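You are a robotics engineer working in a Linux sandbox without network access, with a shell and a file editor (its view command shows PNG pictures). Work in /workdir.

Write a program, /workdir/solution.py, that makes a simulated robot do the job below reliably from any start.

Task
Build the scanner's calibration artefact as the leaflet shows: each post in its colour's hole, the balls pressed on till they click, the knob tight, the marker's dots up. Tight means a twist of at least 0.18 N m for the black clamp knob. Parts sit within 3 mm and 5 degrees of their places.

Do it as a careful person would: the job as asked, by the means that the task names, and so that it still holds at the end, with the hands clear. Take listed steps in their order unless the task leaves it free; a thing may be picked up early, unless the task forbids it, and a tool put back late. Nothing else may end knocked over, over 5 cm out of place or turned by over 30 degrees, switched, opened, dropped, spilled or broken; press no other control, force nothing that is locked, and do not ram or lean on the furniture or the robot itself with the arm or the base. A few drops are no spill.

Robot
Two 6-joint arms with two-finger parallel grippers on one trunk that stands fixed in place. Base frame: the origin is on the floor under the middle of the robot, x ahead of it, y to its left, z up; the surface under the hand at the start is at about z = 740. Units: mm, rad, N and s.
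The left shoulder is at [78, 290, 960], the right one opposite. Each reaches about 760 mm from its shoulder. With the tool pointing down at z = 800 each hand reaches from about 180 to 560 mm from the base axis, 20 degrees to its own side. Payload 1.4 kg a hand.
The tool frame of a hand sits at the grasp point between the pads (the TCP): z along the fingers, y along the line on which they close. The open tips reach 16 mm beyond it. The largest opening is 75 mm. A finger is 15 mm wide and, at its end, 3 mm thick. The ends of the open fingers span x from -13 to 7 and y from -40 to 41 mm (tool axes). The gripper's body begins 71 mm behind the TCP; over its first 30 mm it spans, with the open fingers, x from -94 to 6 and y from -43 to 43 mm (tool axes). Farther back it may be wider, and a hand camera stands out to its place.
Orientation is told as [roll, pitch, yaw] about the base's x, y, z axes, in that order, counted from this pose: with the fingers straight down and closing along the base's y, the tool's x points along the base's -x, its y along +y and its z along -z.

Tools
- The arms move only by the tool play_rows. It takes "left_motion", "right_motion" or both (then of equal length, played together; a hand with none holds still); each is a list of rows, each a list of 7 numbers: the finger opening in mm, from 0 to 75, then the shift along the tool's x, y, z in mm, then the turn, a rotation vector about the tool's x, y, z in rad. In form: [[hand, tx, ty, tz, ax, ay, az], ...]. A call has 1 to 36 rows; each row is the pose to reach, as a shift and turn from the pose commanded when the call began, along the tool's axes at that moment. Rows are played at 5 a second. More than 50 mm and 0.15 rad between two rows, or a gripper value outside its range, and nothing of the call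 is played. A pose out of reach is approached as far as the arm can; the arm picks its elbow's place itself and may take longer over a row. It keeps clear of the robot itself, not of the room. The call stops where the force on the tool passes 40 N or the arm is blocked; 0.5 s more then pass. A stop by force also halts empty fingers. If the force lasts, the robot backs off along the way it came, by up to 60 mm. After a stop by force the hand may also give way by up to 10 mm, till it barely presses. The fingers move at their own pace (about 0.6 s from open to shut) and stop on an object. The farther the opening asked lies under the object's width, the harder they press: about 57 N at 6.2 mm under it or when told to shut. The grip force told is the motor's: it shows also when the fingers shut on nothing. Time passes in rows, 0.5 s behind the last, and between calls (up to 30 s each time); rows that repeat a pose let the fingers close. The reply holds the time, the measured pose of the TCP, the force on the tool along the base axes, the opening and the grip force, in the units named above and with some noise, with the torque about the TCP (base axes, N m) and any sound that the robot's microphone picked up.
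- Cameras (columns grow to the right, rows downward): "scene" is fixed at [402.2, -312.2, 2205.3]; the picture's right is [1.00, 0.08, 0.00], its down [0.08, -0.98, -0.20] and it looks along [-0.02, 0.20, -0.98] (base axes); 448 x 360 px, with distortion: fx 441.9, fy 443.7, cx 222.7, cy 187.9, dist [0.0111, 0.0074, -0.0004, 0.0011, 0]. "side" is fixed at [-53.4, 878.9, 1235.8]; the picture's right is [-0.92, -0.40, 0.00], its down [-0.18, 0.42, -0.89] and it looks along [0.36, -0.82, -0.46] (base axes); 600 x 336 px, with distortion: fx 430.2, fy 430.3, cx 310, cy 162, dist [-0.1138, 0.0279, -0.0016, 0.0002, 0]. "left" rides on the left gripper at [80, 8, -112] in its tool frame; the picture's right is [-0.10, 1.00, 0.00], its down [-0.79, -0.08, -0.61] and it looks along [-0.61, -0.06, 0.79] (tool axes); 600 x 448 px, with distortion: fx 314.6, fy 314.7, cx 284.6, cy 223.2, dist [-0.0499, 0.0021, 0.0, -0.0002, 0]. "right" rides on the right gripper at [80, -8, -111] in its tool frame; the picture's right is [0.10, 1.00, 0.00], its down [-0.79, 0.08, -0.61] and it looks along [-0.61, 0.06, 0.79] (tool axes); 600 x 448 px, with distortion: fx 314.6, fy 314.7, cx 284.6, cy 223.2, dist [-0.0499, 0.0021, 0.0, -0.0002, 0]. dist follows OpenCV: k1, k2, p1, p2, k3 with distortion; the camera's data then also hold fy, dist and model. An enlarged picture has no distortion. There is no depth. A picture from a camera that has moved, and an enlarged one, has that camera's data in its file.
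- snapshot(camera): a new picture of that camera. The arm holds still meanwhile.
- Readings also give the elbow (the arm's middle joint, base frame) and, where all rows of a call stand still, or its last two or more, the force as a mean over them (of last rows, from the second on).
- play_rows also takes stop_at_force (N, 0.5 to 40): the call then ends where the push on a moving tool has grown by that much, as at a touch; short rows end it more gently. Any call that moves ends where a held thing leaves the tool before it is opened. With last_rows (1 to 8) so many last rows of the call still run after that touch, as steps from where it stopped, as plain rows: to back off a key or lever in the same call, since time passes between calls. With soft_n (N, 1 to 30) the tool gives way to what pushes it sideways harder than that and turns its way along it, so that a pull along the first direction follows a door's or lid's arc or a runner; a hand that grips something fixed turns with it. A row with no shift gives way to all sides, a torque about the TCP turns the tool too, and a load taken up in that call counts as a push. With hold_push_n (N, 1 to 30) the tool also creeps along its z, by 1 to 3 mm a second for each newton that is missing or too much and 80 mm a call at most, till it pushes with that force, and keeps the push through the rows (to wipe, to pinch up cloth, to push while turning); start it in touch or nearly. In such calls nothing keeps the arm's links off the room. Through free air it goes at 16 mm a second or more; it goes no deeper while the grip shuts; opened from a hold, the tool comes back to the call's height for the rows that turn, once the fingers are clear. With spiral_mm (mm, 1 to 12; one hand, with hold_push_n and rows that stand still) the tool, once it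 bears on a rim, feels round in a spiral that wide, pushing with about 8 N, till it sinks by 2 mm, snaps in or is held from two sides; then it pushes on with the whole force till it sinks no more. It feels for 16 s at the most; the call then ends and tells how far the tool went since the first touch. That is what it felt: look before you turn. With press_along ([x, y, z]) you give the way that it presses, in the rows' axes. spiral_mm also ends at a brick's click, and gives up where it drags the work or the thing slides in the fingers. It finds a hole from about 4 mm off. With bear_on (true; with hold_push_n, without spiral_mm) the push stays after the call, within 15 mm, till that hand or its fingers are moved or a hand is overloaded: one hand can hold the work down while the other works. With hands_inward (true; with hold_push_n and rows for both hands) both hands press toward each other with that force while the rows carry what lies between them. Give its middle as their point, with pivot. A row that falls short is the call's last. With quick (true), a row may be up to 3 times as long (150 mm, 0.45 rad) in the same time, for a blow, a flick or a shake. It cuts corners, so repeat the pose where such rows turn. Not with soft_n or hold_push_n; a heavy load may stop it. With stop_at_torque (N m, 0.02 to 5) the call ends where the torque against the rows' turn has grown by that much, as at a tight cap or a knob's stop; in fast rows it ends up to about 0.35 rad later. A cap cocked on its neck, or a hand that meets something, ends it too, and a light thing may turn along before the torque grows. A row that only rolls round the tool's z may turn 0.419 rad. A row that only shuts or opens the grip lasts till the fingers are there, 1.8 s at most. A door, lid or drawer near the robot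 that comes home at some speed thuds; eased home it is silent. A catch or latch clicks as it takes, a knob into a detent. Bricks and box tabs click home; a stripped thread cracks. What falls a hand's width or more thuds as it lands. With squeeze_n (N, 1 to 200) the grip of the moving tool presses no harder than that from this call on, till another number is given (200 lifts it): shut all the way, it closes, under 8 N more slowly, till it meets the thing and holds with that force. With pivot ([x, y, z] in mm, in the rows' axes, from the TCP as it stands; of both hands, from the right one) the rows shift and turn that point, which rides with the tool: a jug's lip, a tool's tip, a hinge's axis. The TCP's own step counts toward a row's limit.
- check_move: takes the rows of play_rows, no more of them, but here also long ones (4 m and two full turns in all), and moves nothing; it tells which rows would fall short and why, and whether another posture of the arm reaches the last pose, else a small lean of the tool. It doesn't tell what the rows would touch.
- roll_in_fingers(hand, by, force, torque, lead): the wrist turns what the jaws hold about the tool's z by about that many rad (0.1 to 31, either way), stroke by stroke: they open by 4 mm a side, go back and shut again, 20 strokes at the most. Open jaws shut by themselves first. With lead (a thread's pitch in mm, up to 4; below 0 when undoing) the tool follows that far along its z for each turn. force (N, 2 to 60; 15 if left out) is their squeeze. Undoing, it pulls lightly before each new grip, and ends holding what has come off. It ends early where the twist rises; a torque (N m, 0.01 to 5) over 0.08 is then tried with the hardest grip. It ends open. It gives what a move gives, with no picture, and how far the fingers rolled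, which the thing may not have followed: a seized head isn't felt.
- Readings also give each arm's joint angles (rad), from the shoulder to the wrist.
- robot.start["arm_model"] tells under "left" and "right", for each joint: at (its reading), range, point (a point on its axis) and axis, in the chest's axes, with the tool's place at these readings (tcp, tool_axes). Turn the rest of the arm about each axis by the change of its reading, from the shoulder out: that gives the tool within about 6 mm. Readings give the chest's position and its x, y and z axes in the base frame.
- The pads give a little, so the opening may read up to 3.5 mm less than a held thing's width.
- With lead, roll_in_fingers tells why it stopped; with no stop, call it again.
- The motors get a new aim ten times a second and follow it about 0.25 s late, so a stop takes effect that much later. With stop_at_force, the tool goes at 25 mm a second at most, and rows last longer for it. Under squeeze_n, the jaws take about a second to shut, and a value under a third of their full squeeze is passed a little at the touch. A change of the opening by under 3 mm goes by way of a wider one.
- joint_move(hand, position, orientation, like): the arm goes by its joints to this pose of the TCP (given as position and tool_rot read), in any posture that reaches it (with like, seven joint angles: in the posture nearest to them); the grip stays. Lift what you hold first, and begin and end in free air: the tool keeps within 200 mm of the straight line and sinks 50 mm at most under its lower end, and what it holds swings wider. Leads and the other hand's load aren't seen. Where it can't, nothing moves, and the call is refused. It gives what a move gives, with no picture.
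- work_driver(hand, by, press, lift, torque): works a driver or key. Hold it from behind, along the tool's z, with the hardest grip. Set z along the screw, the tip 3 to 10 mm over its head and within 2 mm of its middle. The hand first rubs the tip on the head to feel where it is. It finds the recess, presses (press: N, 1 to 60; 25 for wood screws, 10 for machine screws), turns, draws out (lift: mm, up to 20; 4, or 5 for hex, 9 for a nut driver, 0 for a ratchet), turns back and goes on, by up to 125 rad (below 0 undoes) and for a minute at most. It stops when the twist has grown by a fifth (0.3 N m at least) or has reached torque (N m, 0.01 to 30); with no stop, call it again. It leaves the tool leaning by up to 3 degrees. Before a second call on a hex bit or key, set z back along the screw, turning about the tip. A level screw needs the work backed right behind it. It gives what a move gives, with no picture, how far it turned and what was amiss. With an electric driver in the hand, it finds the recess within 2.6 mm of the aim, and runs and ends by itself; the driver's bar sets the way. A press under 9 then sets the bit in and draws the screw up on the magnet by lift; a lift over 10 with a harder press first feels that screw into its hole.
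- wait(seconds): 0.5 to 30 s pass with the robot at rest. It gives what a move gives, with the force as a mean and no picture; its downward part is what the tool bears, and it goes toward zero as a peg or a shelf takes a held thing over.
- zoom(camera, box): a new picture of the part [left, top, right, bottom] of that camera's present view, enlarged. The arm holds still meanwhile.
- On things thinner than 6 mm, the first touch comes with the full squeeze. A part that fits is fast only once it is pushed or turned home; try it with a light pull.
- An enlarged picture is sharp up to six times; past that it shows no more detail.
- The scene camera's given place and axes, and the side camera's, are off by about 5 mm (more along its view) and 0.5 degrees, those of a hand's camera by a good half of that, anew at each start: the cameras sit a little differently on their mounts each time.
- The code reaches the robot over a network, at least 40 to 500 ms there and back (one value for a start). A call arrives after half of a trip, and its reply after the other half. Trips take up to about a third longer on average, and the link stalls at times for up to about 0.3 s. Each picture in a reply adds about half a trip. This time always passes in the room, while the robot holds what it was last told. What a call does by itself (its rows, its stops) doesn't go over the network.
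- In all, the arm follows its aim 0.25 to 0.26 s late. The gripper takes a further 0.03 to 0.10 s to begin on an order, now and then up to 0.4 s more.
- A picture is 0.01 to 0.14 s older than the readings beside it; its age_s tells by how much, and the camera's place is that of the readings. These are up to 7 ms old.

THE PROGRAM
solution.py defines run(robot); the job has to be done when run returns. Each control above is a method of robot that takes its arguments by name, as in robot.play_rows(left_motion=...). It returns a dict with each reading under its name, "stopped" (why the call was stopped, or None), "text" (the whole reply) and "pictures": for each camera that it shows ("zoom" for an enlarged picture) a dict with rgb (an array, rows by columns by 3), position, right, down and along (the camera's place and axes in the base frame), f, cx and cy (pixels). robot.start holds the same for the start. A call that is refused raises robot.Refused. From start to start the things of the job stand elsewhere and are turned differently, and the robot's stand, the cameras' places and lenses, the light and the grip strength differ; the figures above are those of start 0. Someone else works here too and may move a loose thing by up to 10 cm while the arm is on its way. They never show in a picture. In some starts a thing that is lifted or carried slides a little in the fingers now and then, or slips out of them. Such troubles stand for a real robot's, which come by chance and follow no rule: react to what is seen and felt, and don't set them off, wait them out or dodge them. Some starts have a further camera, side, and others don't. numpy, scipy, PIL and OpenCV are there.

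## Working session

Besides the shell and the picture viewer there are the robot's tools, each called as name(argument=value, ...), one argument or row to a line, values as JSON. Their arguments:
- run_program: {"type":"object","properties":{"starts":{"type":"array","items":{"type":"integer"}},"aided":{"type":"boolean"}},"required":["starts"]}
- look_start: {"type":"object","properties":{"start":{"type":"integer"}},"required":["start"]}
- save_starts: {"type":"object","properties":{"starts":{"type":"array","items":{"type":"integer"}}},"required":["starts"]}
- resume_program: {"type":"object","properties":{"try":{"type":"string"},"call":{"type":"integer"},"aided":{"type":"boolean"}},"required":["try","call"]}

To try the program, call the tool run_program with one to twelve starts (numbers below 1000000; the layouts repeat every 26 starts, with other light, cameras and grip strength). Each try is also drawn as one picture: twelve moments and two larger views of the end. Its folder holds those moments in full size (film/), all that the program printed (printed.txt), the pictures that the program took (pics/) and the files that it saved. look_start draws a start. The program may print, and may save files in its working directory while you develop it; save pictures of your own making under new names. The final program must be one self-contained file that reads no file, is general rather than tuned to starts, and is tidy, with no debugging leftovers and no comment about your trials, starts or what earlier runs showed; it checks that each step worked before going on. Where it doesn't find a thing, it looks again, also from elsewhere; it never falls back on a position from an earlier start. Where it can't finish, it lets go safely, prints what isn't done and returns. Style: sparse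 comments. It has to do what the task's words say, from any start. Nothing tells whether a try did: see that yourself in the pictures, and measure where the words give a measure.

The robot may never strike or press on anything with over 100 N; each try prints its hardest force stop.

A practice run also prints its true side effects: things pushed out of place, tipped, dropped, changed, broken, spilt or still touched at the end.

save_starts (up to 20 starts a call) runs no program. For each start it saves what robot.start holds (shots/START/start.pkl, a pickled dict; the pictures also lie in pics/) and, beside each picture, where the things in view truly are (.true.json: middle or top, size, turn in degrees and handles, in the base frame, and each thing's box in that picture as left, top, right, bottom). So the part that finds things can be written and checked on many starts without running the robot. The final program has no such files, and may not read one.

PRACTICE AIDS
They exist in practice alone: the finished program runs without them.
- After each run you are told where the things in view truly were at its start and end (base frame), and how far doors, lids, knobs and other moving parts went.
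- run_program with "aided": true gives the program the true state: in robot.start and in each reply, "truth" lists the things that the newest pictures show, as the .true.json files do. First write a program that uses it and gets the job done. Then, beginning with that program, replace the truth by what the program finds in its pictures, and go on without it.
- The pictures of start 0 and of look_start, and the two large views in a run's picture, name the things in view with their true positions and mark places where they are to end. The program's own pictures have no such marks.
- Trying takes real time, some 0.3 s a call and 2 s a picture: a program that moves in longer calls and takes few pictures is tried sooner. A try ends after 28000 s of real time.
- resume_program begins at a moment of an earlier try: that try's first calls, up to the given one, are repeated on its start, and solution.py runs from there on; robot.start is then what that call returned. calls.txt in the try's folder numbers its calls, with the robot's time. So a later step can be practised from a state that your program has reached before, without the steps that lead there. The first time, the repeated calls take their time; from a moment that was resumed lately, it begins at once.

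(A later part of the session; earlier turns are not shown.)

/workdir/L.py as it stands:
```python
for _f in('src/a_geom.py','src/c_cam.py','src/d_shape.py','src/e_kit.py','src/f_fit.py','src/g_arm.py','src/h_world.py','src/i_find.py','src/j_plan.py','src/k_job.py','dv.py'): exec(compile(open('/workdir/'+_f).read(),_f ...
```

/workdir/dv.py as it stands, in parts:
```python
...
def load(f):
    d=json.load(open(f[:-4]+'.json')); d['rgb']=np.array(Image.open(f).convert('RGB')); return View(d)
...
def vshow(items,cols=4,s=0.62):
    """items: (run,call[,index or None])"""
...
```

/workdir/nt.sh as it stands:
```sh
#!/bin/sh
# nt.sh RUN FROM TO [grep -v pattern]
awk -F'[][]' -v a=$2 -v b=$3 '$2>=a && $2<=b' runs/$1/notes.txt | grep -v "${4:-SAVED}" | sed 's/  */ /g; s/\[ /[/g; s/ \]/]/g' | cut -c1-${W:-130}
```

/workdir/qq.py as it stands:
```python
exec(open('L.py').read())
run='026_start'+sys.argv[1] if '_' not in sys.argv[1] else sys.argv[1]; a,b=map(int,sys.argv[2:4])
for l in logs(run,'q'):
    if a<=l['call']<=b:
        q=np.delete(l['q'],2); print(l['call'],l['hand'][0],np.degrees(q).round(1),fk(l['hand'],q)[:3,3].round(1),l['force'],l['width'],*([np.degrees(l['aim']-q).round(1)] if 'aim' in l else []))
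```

```bash
cd /workdir && python3 - <<'E'
import json,glob
for n in range(20):
    f=glob.glob(f'shots/{n}/pics/*scene*.true.json')
    if not f: continue
    d=json.load(open(f[0])); d=d if isinstance(d,list) else d.get('things',d)
    print(n,[(t['name'][:8],t['tilt']) for t in d if t['tilt']>0], end='; ')
E
echo; cat dv.py | head -70; W=150 ./nt.sh 026_start3 738 790 CREPT
```

```text
0 []; 1 [('medium s', 12), ('referenc', 67)]; 2 [('medium s', 10), ('referenc', 66)]; 3 [('large st', 6), ('referenc', 110)]; 4 [('large st', 12), ('small st', 14)]; 5 [('small st', 15)]; 6 []; 7 [('large st', 9), ('small st', 11)]; 8 [('dot mark', 10)]; 9 [('referenc', 67)]; 10 [('large st', 9), ('dot mark', 14), ('referenc', 90)]; 11 [('large st', 7), ('small st', 9)]; 12 [('medium s', 11)]; 13 [('large st', 10)]; 14 [('short po', 90), ('large st', 7)]; 15 [('large st', 6), ('small st', 8)]; 16 [('medium s', 7), ('small st', 10)]; 17 []; 18 [('short po', 90), ('large st', 6), ('medium s', 8), ('dot mark', 20)]; 19 [('large st', 6)]; 
import json,glob,pickle,sys,os
from PIL import Image
def load(f):
    d=json.load(open(f[:-4]+'.json')); d['rgb']=np.array(Image.open(f).convert('RGB')); return View(d)
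def show(im,out='v/a.png',s=1):
    if s!=1: im=cv2.resize(im,None,fx=s,fy=s,interpolation=cv2.INTER_CUBIC)
    Image.fromarray(im).save(out)
def tile(ims,cols,out='v/a.png',s=1):
    h=max(i.shape[0] for i in ims);w=max(i.shape[1] for i in ims)
    W=np.zeros((h*((len(ims)+cols-1)//cols),w*min(cols,len(ims)),3),np.uint8)
    for j,i in enumerate(ims): W[(j//cols)*h:(j//cols)*h+i.shape[0],(j%cols)*w:(j%cols)*w+i.shape[1]]=i if i.ndim==3 else i[...,None]
    show(W,out,s)
np.set_printoptions(precision=2,suppress=True,linewidth=200)
def pic(f,cast=None):
    d=json.load(open(f[:-4]+'.json')); d['rgb']=np.array(Image.open(f).convert('RGB'))
    return Picture(d,colour_cast(d['rgb']) if cast is None else cast)
def draw(p,items,s=2,crop=None):
    im=cv2.resize(p.rgb,None,fx=s,fy=s,interpolation=cv2.INTER_CUBIC); allp=[]
    for shape,T,others,col in items:
        t=Trace(p,shape,T,others); allp.append(t.uv)
        for u in t.uv: cv2.circle(im,tuple(np.round(((u+.5)*s-.5)*16).astype(int)),14,col,-1,cv2.LINE_AA,4)
    if crop:
        c=np.vstack(allp).mean(0)*s; x,y=np.clip(c-crop/2,0,np.maximum(np.array(im.shape[1::-1])-crop,0)).astype(int); im=im[y:y+crop,x:x+crop]
    return im
def rpy(T): return np.degrees(Rotation.from_matrix(T[:3,:3]).as_euler('xyz'))
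from scipy.spatial import cKDTree
def refine(make,par,data,sigma,rounds=3,loose=2.0):
    """data: list of [picture,T,others,guess]; refines the shape parameters in par (dict)."""
    names=list(par)
    for it in range(rounds):
        sh=make(**par); shk=[make(**{**par,k:par[k]+0.01}) for k in names]
        A=np.eye(len(names))/loose**2;b=np.zeros(len(names));sup=[]
        for d in data:
            p,T,oth=d[:3]
            f=Fit([p],sh,T if len(d)<4 else d[3],sigma,oth,search=0 if len(d)<4 else 4); d[1]=f.T; sup.append(f.support)
            t=Trace(p,sh,f.T,oth)
            if len(t.P)<10: continue
            off,st=t.peaks(max(3,1.5*t.scale)); w=st*np.exp(-.5*(off/max(1.5,0.8*t.scale))**2); i=w.argmax(1); e=np.arange(len(i)); r=off[e,i]; w=w[e,i]**2
            Jp=np.array([((p.pixel(apply(f.moved(x),t.P))-t.uv)*t.normal).sum(1)/x.sum() for x in np.diag([.01]*3+[1e-4]*3)]).T
            Js=[]
            for s in shk:
                k=Trace(p,s,f.T,oth); dist,j=cKDTree(k.P).query(t.P); Js.append(np.where(dist<0.05,((k.uv[j]-t.uv)*t.normal).sum(1)/0.01,0))
            J=np.c_[np.array(Js).T,Jp]; Hh=J.T@(J*w[:,None]); g=J.T@(w*r); n=len(names); Hh[n:,n:]+=f.prior
            if len(d)>3: g[n:]-=f.prior@gap(f.guess@f.middle,f.T@f.middle)
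            K=Hh[:n,n:]@np.linalg.inv(Hh[n:,n:]); A+=Hh[:n,:n]-K@Hh[n:,:n]; b+=g[:n]-K@g[n:]
        dx=np.linalg.solve(A,b); par={k:float(par[k]+x) for k,x in zip(names,dx)}
        print(round(np.mean(sup),3),{k:round(v,2) for k,v in par.items()})
    print('sd',np.sqrt(np.diag(np.linalg.inv(A))))
    return par
COL=[(220,0,0),(0,140,0),(0,0,255),(200,120,0),(160,0,160),(0,160,160),(90,90,90)]
def plot(series,w=420,h=260,title='',dots=True):
    im=np.full((h,w,3),255,np.uint8); S=[np.c_[np.arange(len(s)),s] if np.ndim(s)==1 else np.asarray(s) for s in series]
    a=np.vstack(S); lo,hi=a.min(0),a.max(0); hi=np.maximum(hi,lo+1e-6)
    f=lambda p:np.c_[40+(p[:,0]-lo[0])/(hi[0]-lo[0])*(w-50),h-20-(p[:,1]-lo[1])/(hi[1]-lo[1])*(h-40)].round().astype(np.int32)
    for y in np.linspace(lo[1],hi[1],5):
        v=f(np.array([[lo[0],y]]))[0,1]; cv2.line(im,(40,v),(w,v),(220,220,220)); cv2.putText(im,'%.3g'%y,(0,v+4),0,.35,(0,0,0))
    for x in np.linspace(lo[0],hi[0],5):
        u=f(np.array([[x,lo[1]]]))[0,0]; cv2.line(im,(u,20),(u,h-20),(220,220,220)); cv2.putText(im,'%.3g'%x,(u-14,h-5),0,.35,(0,0,0))
    for s,c in zip(S,COL*5):
        P=f(s); cv2.polylines(im,[P],False,c,1,cv2.LINE_AA)
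        if dots:
            for p in P: cv2.circle(im,tuple(p),1,c,-1)
    cv2.putText(im,title,(45,13),0,.45,(0,0,0)); return im
def lp(l):
    return Picture(l['pic'],l['pic']['cast'])
def logs(run,*tags): return [l for l in pickle.load(open(f'runs/{run}/log.pkl','rb')) if not tags or l['tag'] in tags]
def hid(l): return [(hand_shape(round(l['width'])),inv(l['mount']))]
def sv(n):
    d=pickle.load(open(f'sv/{n}.pkl','rb')); p=Picture(d,d['cast']); p.truth=d['truth']; return p
SV=[0,1,2,3,4,5,7,8,9,10,12,13,14,15,18,19]
[738] base 0.67 [1.68 -0.81 -0.16 -0.16 -0.02 -0.21]
[738] PLACED 0.55 [1.1 0.19 -0.56 -0.09 -1.68 -0.]
[738] SAVED done5
[738] STEP 6 red post 29.40 min
[738] plan red post 1.00 2.42 left True (array([194., 205., 766.]), 0)
[740] sight red post 0.07 [19.89 -0.58 3.21] [-0.02 0.01 0.]
[742] sight red post 0.61 [-3.01 5.24 -0.78] [0.49 0.2 0.01]
[745] reply play_rows left hand out of reach, approached as far as the arm can: row 8 (row 8: the arm would meet the robot's body; short by 4.0 mm and
[745] SHORT [30.07 5.61 152.05 23.11 91.22 27.67] 5.60
[747] TROUBLE Trouble('the arm fell short') [([186.0, 206.0, 766.0], 76.0, 0), ([425.0, 34.0, 775.0], 32.0, 0)]
[747] SAVED trouble747
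[750] plan red post 1.00 3.92 left True (array([191., 210., 765.]), -6)
[752] sight red post 0.22 [1.03 -0.56 1.36] [0.25 0.07 -0.03]
[754] sight red post 0.73 [0.26 -1.89 1.74] [-0.31 0.66 0.48]
[759] sight red post 0.07 [-0.35 -0.31 -0.1] [-0.04 -0. 0.01]
[759] TROUBLE Lost('the red post is not between the fingers') [([186.0, 206.0, 766.0], 76.0, 0), ([425.0, 34.0, 775.0], 32.0, 0)]
[759] SAVED trouble759
[777] found knob [(0.13, [500.0, -84.0, 776.0], 0), (0.13, [500.0, -110.0, 776.0], 0)]
[777] found red post [(0.44, [194.0, 205.0, 766.0], 1), (0.1, [434.0, 31.0, 789.0], 1)]
[777] found yellow post [(0.63, [446.0, 352.0, 783.0], 1), (0.45, [452.0, 200.0, 785.0], 1), (0.12, [485.0, 4.0, 800.0], 1)]
[777] found blue post [(0.29, [449.0, 276.0, 795.0], 1), (0.12, [479.0, 66.0, 811.0], 1)]
[777] found ball [(0.79, [396.0, -252.0, 768.0], 1), (0.78, [324.0, -244.0, 768.0], 1), (0.53, [569.0, -436.0, 760.0], 1), (0.5, [278.0, -20.0, 760.0]
[777] plan red post 1.00 4.35 left True (array([194., 205., 766.]), -6)
[780] sight red post 0.70 [-4.13 3.43 0.1] [0.35 0.91 0.15]
[784] sight red post 0.06 [-0.54 0.76 -0.09] [0.16 0.02 -0.06]
[784] TROUBLE Lost('the red post is not between the fingers') [([186.0, 206.0, 766.0], 76.0, 0), ([425.0, 34.0, 775.0], 32.0, 0)]
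[784] SAVED trouble784
```

```bash
cd /workdir && sed -n 70,120p dv.py; python3 - <<'E'
exec(open('L.py').read())
vshow([('026_start3',754),('026_start3',759),('026_start10',582),('026_start13',790),('026_start13',951),('026_start0',546)],3,0.8)
E
W=150 ./nt.sh 026_start10 569 584 CREPT;  W=150 ./nt.sh 026_start13 782 792 CREPT;  W=150 ./nt.sh 026_start13 937 953 CREPT
```

```text
SV=[0,1,2,3,4,5,7,8,9,10,12,13,14,15,18,19]
def u8(a): return np.clip(a,0,255).astype(np.uint8)
def ortho(v,x0,x1,y0,y1,z,s=1):
    ys,xs=np.mgrid[x1:x0:-1/s,y1:y0:-1/s]; P=np.dstack([ys,xs,np.full(xs.shape,z)]); uv=v.pixel(apply(inv(v.T),P))
    return u8(sample(v.rgb,uv)*v.inside(uv)[...,None])
def overlay(p,things,s=1):
    im=u8(cv2.resize(p.rgb,None,fx=s,fy=s,interpolation=cv2.INTER_CUBIC))
    for t in things:
        tr=Trace(p,t.shape,inv(p.T)@t.T,(),2.5)
        for u in tr.uv: cv2.circle(im,tuple(np.round(((u+.5)*s-.5)*16).astype(int)),8,(255,0,255),-1,cv2.LINE_AA,4)
    return im
def found(n): return [Thing(k,T) for k,T in pickle.load(open(f'sv/found{n}.pkl','rb'))]
def fpic(run,l,i=0):
    p=pic(picfile(run,l['calls'][i]),l['cast']); p.T=l['cam']; return p
@functools.lru_cache(None)
def picmap(run):
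    calls=[int(x.split()[0]) for x in open(f'runs/{run}/calls.txt') if x.split()[-1] in('snapshot','zoom')]
    fs=sorted([f for f in glob.glob(f'runs/{run}/pics/*.png') if '/000_' not in f],key=lambda f:int(f.split('/')[-1].split('_')[0]))
    return dict(zip(calls[::-1],fs[::-1]))
def picfile(run,call): return picmap(run)[call]
def fshape(name,n,w=0):
    if name=='hand': return hand_shape(round(w))
    if name!='asm': return SHAPES[name]
    S=list(SHAPES['base'].solids)
    for st in DEVSTEPS:
        if len(S)>=n: break
        S+=[s.moved(st.T[:3,3]) for s in SHAPES[st.kind].solids]
    return Shape(S)
def fothers(l): return [(fshape(k,n,w),T) for k,T,n,w in l['others']]
def fshow(run,l,i=0,s=1,X=None):
    p=fpic(run,l,i); im=draw(p,[(fshape(l['kind'],l['n']),l['X'] if X is None else X,fothers(l),(255,0,255))],s); cv2.putText(im,f"{l['calls'][i]} {l['support']:.2f}",(4,18),0,.6,(255,0,0),2); return im
DEVSTEPS=STEPS
LG=functools.lru_cache(None)(logs)
def fits(run,call,kind=None): return [l for l in LG(run) if l.get('calls',[0])[0]==call and (kind is None or l['kind']==kind)]
def vshow(items,cols=4,s=0.62):
    """items: (run,call[,index or None])"""
    ims=[]
    for run,call,*k in items:
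        run=run if '_' in run else '024_start'+run; F=fits(run,call); k=k[0] if k else 'best'
        if F and k is not None: ims.append(fshow(run,max(F,key=lambda l:l['support']) if k=='best' else F[k]))
        else:
            im=load(picfile(run,call)).rgb.copy(); cv2.putText(im,str(call),(4,18),0,.6,(255,0,0),2); ims.append(im)
    tile([u8(255*(i/255.)**0.7) for i in ims],cols,s=s)
def job_of(f):
    g=globals()
    if 'Up' not in g:
        src=open('/workdir/src/x_dev.py').read(); exec(src[:src.index('_pi = ')],g)
    return load_job(f)
note=lambda *a:None
[569] base 0.62 [-1.77 3.16 0.81 0.3 0.27 0.23]
[569] PLACED 0.51 [0.37 1.15 -0.07 1.33 -1.17 -0.]
[569] SAVED done5
[569] STEP 6 red post 50.40 min
[569] plan red post 1.00 4.02 left True (array([511., 197., 773.]), 30)
[574] sight red post 0.00 [0. 0. 0.] [0. 0. -0.]
[576] sight red post 0.77 [-4.49 13.29 -11.04] [0.01 -1.19 0.09]
[576] plan red post 1.00 6.79 left True (array([506., 210., 762.]), 31)
[578] sight red post 0.75 [-1.18 -4.14 0.26] [0.81 0.17 1.18]
[584] sight red post 0.00 [1.94 -2.36 1.96] [-0.21 -0.87 -0.83]
[584] TROUBLE Lost('the red post is not between the fingers') [([516.0, 205.0, 774.0], 5.0, 0), ([366.0, -105.0, 775.0], -17.0, 0)]
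[584] SAVED trouble584
[782] base 0.68 [1.34 -1.98 0.71 -0.23 -0.07 -0.47]
[782] PLACED 0.52 [0.44 0.59 0.25 1.13 -0.84 0.]
[782] SAVED done6
[782] STEP 7 yellow post 31.30 min
[782] plan yellow post 1.00 0.85 left True (array([484., 375., 789.]), 18)
[784] sight yellow post 0.13 [-4.19 3.89 -0.9] [0.36 0.13 0.01]
[786] sight yellow post 0.19 [-5.41 5.47 0.24] [0.09 0.14 -0.01]
[788] sight yellow post 0.73 [3.35 1.12 -5.4] [0.84 0.01 0.17]
[792] sight yellow post 0.18 [-1.23 2.85 -0.17] [0.45 -0.09 -0.03]
[792] TROUBLE Lost('the yellow post is not between the fingers') [([487.0, 379.0, 785.0], -90.0, 9), ([487.0, 231.0, 785.0], -89.0, 0)]
[792] SAVED trouble792
[937] base 0.60 [-0.54 -0.42 -0.76 0.22 0.01 -0.19]
[937] PLACED 0.65 [-1.97 0.72 -1.09 0.84 2.79 -0.]
[937] SAVED done7
[937] STEP 8 yellow post 38.00 min
[937] plan yellow post 1.00 0.78 left True (array([492., 368., 789.]), 12)
[939] sight yellow post 0.16 [-9.56 6.07 -1.26] [0.07 -0.08 0.]
[941] sight yellow post 0.21 [-14.04 11.77 -0.34] [0.02 -0.14 0.]
[943] sight yellow post 0.72 [-5.52 7.86 -5.62] [0.83 0.15 0.2]
[943] plan yellow post 1.00 0.79 left True (array([487., 375., 784.]), 12)
[945] sight yellow post 0.18 [-2.85 -1.55 1.57] [0.48 0.05 -0.04]
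[947] sight yellow post 0.19 [-1.27 2.95 -1.62] [-0.03 0.03 0.04]
[949] sight yellow post 0.74 [-0.52 -0.07 0.25] [0.41 0.49 0.42]
[953] sight yellow post 0.18 [-1.36 2.43 -0.95] [0.66 0.17 -0.08]
[953] TROUBLE Lost('the yellow post is not between the fingers') [([487.0, 379.0, 785.0], -90.0, 9), ([506.0, 59.0, 786.0], -106.0, 0)]
[953] SAVED trouble953Traceback (most recent call last):
  File "<stdin>", line 2, in <module>
  File "dv.py", line 111, in vshow
    im=load(picfile(run,call)).rgb.copy(); cv2.putText(im,str(call),(4,18),0,.6,(255,0,0),2); ims.append(im)
            ~~~~~~~^^^^^^^^^^
  File "dv.py", line 89, in picfile
    def picfile(run,call): return picmap(run)[call]
                                  ~~~~~~~~~~~^^^^^^
KeyError: 582
```

```bash
cd /workdir && python3 - <<'E'
exec(open('L.py').read())
vshow([('026_start3',754),('026_start3',759),('026_start10',584),('026_start13',784),('026_start13',792),('026_start0',548)],3,0.8)
E
```

```text
(no output)
```

View /workdir/v/a.png

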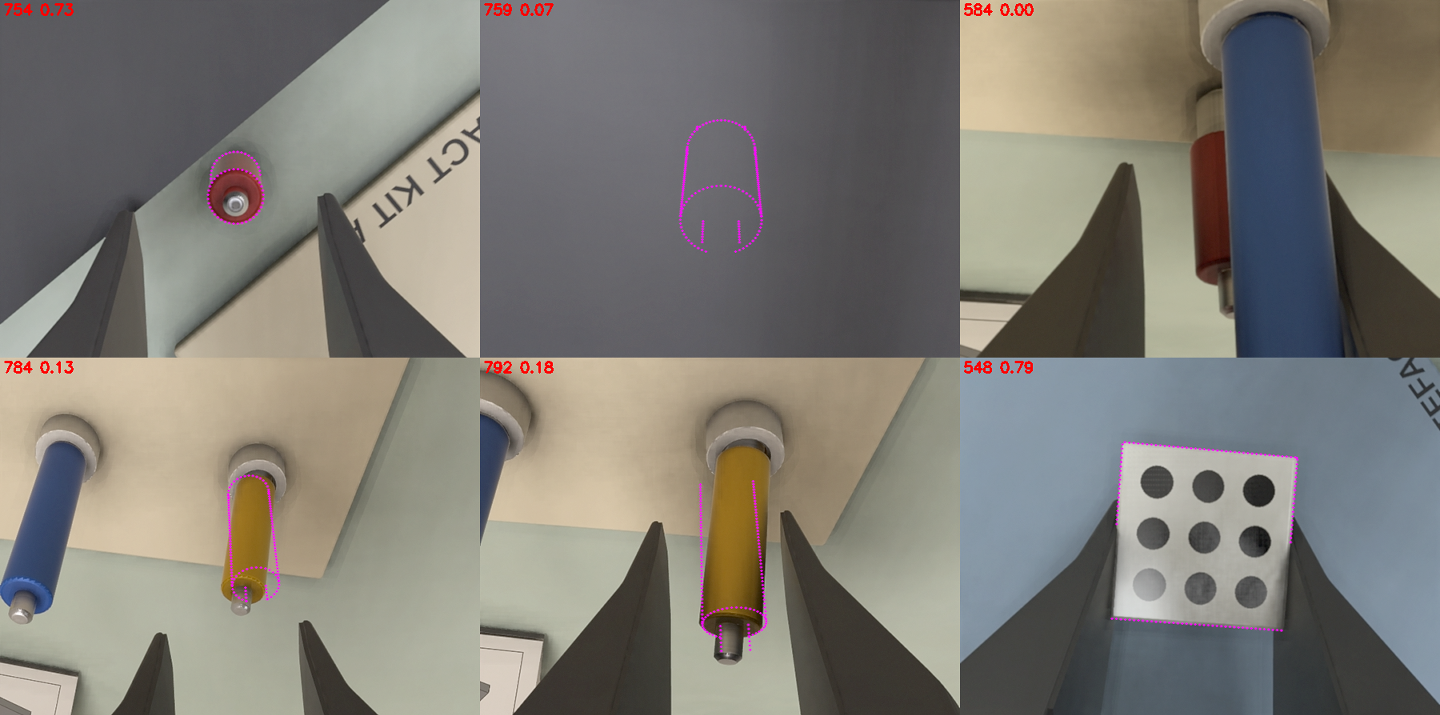

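```bash
cd /workdir && grep -h "TROUBLE" runs/026_*/notes.txt | sed 's/.*TROUBLE //; s/) \[.*//; s/(red\|yellow\|blue) post/post/' | sort | uniq -c | sort -rn | cut -c1-150; grep -c "slipped" runs/026_*/notes.txt | tr '\n' ' '; grep "slipped\|left the tool\|leaves" runs/026_*/notes.txt | cut -c1-220; grep -h "reply" runs/026_*/notes.txt | sed 's/.*reply //; s/[0-9.]\+/N/g' | cut -c1-110 | sort | uniq -c | sort -rn | head -20
```

```text
     39 Lost('no grip takes the orange block to its place'
     20 Trouble('the fingers missed the marker'
     12 Trouble('the fingers missed the red post'
      9 Trouble('the fingers missed the ball'
      8 Trouble('the orange block is far from its place'
      8 Lost('the red post is not between the fingers'
      7 Trouble('the green block is far from its place'
      6 Trouble('the ball is far from its place'
      6 Trouble('the arm fell short'
      6 Lost('the base is not where it was'
      5 Trouble('the red post is far from its place'
      5 Lost('the marker is not between the fingers'
      4 Lost('the ball is not where it was'
      3 Lost('the red post is not where it was'
      3 Lost('the orange block is not between the fingers'
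      3 Lost('the orange block has slipped out'
      2 Trouble('the marker is far from its place'
      2 Trouble('the fingers missed the green block'
      2 Trouble('stopped in row 11 (left hand): the held thing left the tool; the commanded pose is now the measured one'
      2 Lost('the post post is not between the fingers'
      2 Lost('the marker is not where it was'
      1 Trouble('the post post is not home'
      1 Trouble('the marker does not go in'
      1 Trouble('the knob does not go in'
      1 Trouble('the fingers missed the orange block'
      1 Trouble('the blue post is far from its place'
      1 Trouble('stopped in row 22 (left hand): the force on the tool passed its limit at 40 N (the readings are from after the stop); the commanded p
      1 Trouble('stopped in row 21 (left hand): the force on the tool passed its limit at 44 N (the readings are from after the stop); the commanded p
      1 Trouble('stopped in row 20 (left hand): the force on the tool passed its limit at 57 N (the readings are from after the stop); the commanded p
      1 Trouble('stopped in row 2 (right hand): the force on the tool passed its limit at 40 N (the readings are from after the stop); the commanded p
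      1 Lost('the marker has slipped out'
      1 Lost('the grey block is not between the fingers'
      1 Lost('the ball has left its place'
      1 Lost('no grip takes the red post to its place'
runs/026_start0/notes.txt:0 runs/026_start1/notes.txt:0 runs/026_start10/notes.txt:0 runs/026_start13/notes.txt:0 runs/026_start14/notes.txt:0 runs/026_start18/notes.txt:1 runs/026_start19/notes.txt:0 runs/026_start2/notes.txt:2 runs/026_start3/notes.txt:0 runs/026_start4/notes.txt:0 runs/026_start5/notes.txt:0 runs/026_start9/notes.txt:1 runs/026_start18/notes.txt:[92]    reply play_rows stopped in row 11 (left hand): the held thing left the tool; the commanded pose is now the measured one
runs/026_start18/notes.txt:[92] TROUBLE Trouble('stopped in row 11 (left hand): the held thing left the tool; the commanded pose is now the measured one') [([510.0, 161.0, 746.0], -179.0, 0)]
runs/026_start18/notes.txt:[94] TROUBLE Lost('the orange block has slipped out') [([510.0, 161.0, 746.0], -179.0, 0)]
runs/026_start2/notes.txt:[324]    reply play_rows stopped in row 11 (left hand): the held thing left the tool; the commanded pose is now the measured one
runs/026_start2/notes.txt:[324] TROUBLE Trouble('stopped in row 11 (left hand): the held thing left the tool; the commanded pose is now the measured one') [([326.0, 351.0, 754.0], -116.0, 0)]
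runs/026_start2/notes.txt:[326] TROUBLE Lost('the orange block has slipped out') [([326.0, 351.0, 754.0], -116.0, 0)]
runs/026_start2/notes.txt:[663]    reply play_rows stopped in row 7 (right hand): the held thing left the tool; the commanded pose is now the measured one
runs/026_start2/notes.txt:[663] TROUBLE Lost('the marker has slipped out') [([297.0, -382.0, 759.0], -94.0, 0)]
runs/026_start9/notes.txt:[125] TROUBLE Lost('the orange block has slipped out') [([467.0, 550.0, 746.0], -12.0, 0)]
runs/026_start9/notes.txt:[126]    reply play_rows stopped in row 2 (left hand): the held thing left the tool; the commanded pose is now the measured one
     11 play_rows heard: snap
      8 play_rows stopped in row N (left hand): the force on the tool passed its limit at N N (the readings are from a
      4 play_rows stopped in row N (right hand): the torque grew by the amount asked; the commanded pose is now the me
      3 play_rows stopped in row N (left hand): the held thing left the tool; the commanded pose is now the measured o
      3 play_rows stopped in row N (left hand): the arm was blocked; the commanded pose is now the measured one
      3 play_rows left hand out of reach, approached as far as the arm can: row N (row N: the arm would meet the robot
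      2 play_rows stopped in row N (right hand): the force on the tool passed its limit at N N (the readings are from 
      2 play_rows stopped in row N (left hand): the torque grew by the amount asked; the commanded pose is now the mea
      2 play_rows right hand out of reach, approached as far as the arm can: row N (row N: joint N at its end (N is at
      2 play_rows left hand out of reach, approached as far as the arm can: row N (row N: the arm can't take that pose
      2 play_rows left hand out of reach, approached as far as the arm can: row N (row N: joint N at its end (N is at 
      1 play_rows stopped in row N (right hand): the held thing left the tool; the commanded pose is now the measured 
```

```bash
cd /workdir && grep -B3 "base is not where" runs/026_*/notes.txt | grep -v "CREPT\|TROUBLE\|^--" | sed 's/runs.026_//; s/.notes.txt//; s/  */ /g' | cut -c1-140; grep -h "SHORT" -B1 runs/026_*/notes.txt | sed 's/  */ /g' | grep -v "^--" | cut -c1-250
```

```text
start13-[993] held 0.65 [-3.32 0.29 3.47 0.23 1.77 0.02]
start13-[994] base 0.35 [-1.45 0.21 -1.71 -0.11 0.87 -0.1 ]
start2-[1251] held 0.68 [ 0.04 0.02 -0.2 0.02 0.53 0. ]
start2-[1252] base 0.25 [ 10.46 -11.63 3.3 -4.72 -8.9 -2.04]
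start2-[1375] held 0.63 [ 0.16 -0.09 -0.17 0.04 -0.02 0. ]
start2-[1376] base 0.27 [ 11.13 -21.63 4.25 0.61 -1.12 -1.14]
start2-[1399] held 0.63 [ 0.01 -0.02 -0.05 0.08 0.11 -0. ]
start2-[1400] base 0.23 [ 13.59 -19.81 5.63 -2.14 -5.8 -1.8 ]
start2-[1425] reply play_rows stopped in row 5 (left hand): the force on the tool passed its limit at 40 N (the readings are from after the 
start2-[1439] held 0.65 [ 0.25 -0.14 0.07 -0.11 -0.27 0. ]
start2-[1440] base 0.30 [ 2.38 9.82 -7.97 -1.07 0.13 0.25]
start2-[1450] held 0.65 [-0.06 0.02 0.12 -0.16 -0.15 0. ]
start2-[1451] base 0.35 [ 0.81 12.32 -5.87 -0.62 0.36 0.5 ]
[34] reply play_rows left hand out of reach, approached as far as the arm can: row 8 (row 8: the arm would meet the robot's body; short by 4.0 mm and 0.0 rad)
[34] SHORT [ 3.1 -4.36 139.92 45.02 91.29 2.58] -12.96
[726] reply play_rows right hand out of reach, approached as far as the arm can: row 1 (row 1: joint 6 at its end (1 is at the shoulder); short by 4.0 mm and 0.017 rad)
[726] SHORT [ 4.71 28.33 104.37 54.58 67.08 -116.43] 112.75
[936] reply play_rows left hand out of reach, approached as far as the arm can: row 1 (row 1: the arm can't take that pose from this posture; short by 13.0 mm and 0.017 rad)
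[936] SHORT [-25.71 77.42 28.09 73.02 93.99 55.75] 173.69
[1444] reply play_rows left hand out of reach, approached as far as the arm can: row 1 (row 1: joint 4 at its end (1 is at the shoulder); short by 15.0 mm and 0.087 rad)
[1444] SHORT [ 2.33 -9.88 108. 87.03 93.56 2.49] 17.38
[745] reply play_rows left hand out of reach, approached as far as the arm can: row 8 (row 8: the arm would meet the robot's body; short by 4.0 mm and 0.0 rad)
[745] SHORT [ 30.07 5.61 152.05 23.11 91.22 27.67] 5.60
[884] reply play_rows left hand out of reach, approached as far as the arm can: row 6 (row 6: the arm would meet the robot's body; short by 16.0 mm and 0.0 rad)
[884] SHORT [ 17.01 -0.34 143.28 46.17 82.64 44.43] -2.84
```

```bash
cd /workdir && grep "passed its limit\|blocked" runs/026_*/notes.txt | grep reply | sed 's/runs.026_//; s/.notes.txt//; s/  */ /g; s/reply play_rows stopped in//; s/(the readings.*//; s/the force on the tool passed its limit//; s/; the comm.*//' | tr '\n' ';'; echo; W=150 ./nt.sh 026_start0 28 40 CREPT; W=150 ./nt.sh 026_start1 28 42 CREPT; python3 qq.py 1 31 37
```

```text
start1:[36]  row 6 (left hand):  at 40 N ;start2:[1255]  row 22 (left hand):  at 40 N ;start2:[1256]  row 2 (left hand): the arm was blocked;start2:[1379]  row 21 (left hand):  at 44 N ;start2:[1380]  row 2 (left hand): the arm was blocked;start2:[1403]  row 20 (left hand):  at 57 N ;start2:[1404]  row 2 (left hand): the arm was blocked;start2:[1425]  row 5 (left hand):  at 40 N ;start5:[572] reply play_rows right hand out of reach, approached as far as the arm can: row 1 (row 1: joint 4 at its end (1 is at the shoulder); short by 11.0 mm and 0.017 rad) | stopped in row 2 (right hand):  at 40 N ;start5:[575]  row 4 (right hand):  at 40 N ;start5:[1225]  row 3 (right hand):  at 40 N ;start9:[806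]  row 3 (left hand):  at 40 N ;start9:[992]  row 4 (left hand):  at 40 N ;start9:[1204]  row 4 (left hand):  at 40 N ;
[32] sight grey block 0.60 [-7.26 0.99 -1.25] [0.89 -2.19 -0.51]
[34] reply play_rows left hand out of reach, approached as far as the arm can: row 8 (row 8: the arm would meet the robot's body; short by 4.0 mm and 
[34] SHORT [3.1 -4.36 139.92 45.02 91.29 2.58] -12.96
[36] TROUBLE Trouble('the arm fell short') [([233.0, 290.0, 754.0], -177.0, 0)]
[36] SAVED trouble36
[39] plan grey block 1.00 8.82 left True (array([234., 289., 752.]), -16)
[28] calibrate right 0.81
[28] offsets [-0.59 1.47 -0.74 2.11 -1.31 1.41] [-3.98 1.51 5.1]
[28] SAVED cal
[28] STEP 0 grey block 4.70 min
[28] plan grey block 1.00 3.15 left True (array([284., 371., 758.]), 24)
[33] sight grey block 0.65 [6.26 0.54 -3.78] [-1.21 -1.03 0.51]
[36] reply play_rows stopped in row 6 (left hand): the force on the tool passed its limit at 40 N (the readings are from after the stop); the commande
[37] sight grey block 0.52 [1.02 -0.1 1.8] [-0.09 -0.22 -0.63]
[37] TROUBLE Lost('the grey block is not between the fingers') [([293.0, 366.0, 754.0], 88.0, 0)]
[37] SAVED trouble37
31 l [ -0.5 -13.5 114.2  79.3  89.4  -0.5] [226.3 300.1 990. ] [2.3, 1.9, 1.5] 72.1
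32 l [ -0.2   4.1 140.6  35.  114.1  84.6] [286.4 328.5 814.2] [0.4, 0.9, 2.9] 72.1
34 l [ -7.5   6.2 141.7  27.6 114.1  78. ] [293.7 359.6 803.5] [-0.2, -1.6, 3.4] 72.1
35 l [ -8.    8.1 143.   26.1 113.6  77.2] [284.1 359.2 792.2] [-0.2, -1.7, 3.6] 72.1
36 l [ -7.9  14.  144.7  19.1 113.6  77.2] [282.8 358.5 766.1] [-1.2, -0.2, 3.0] 72.0
```

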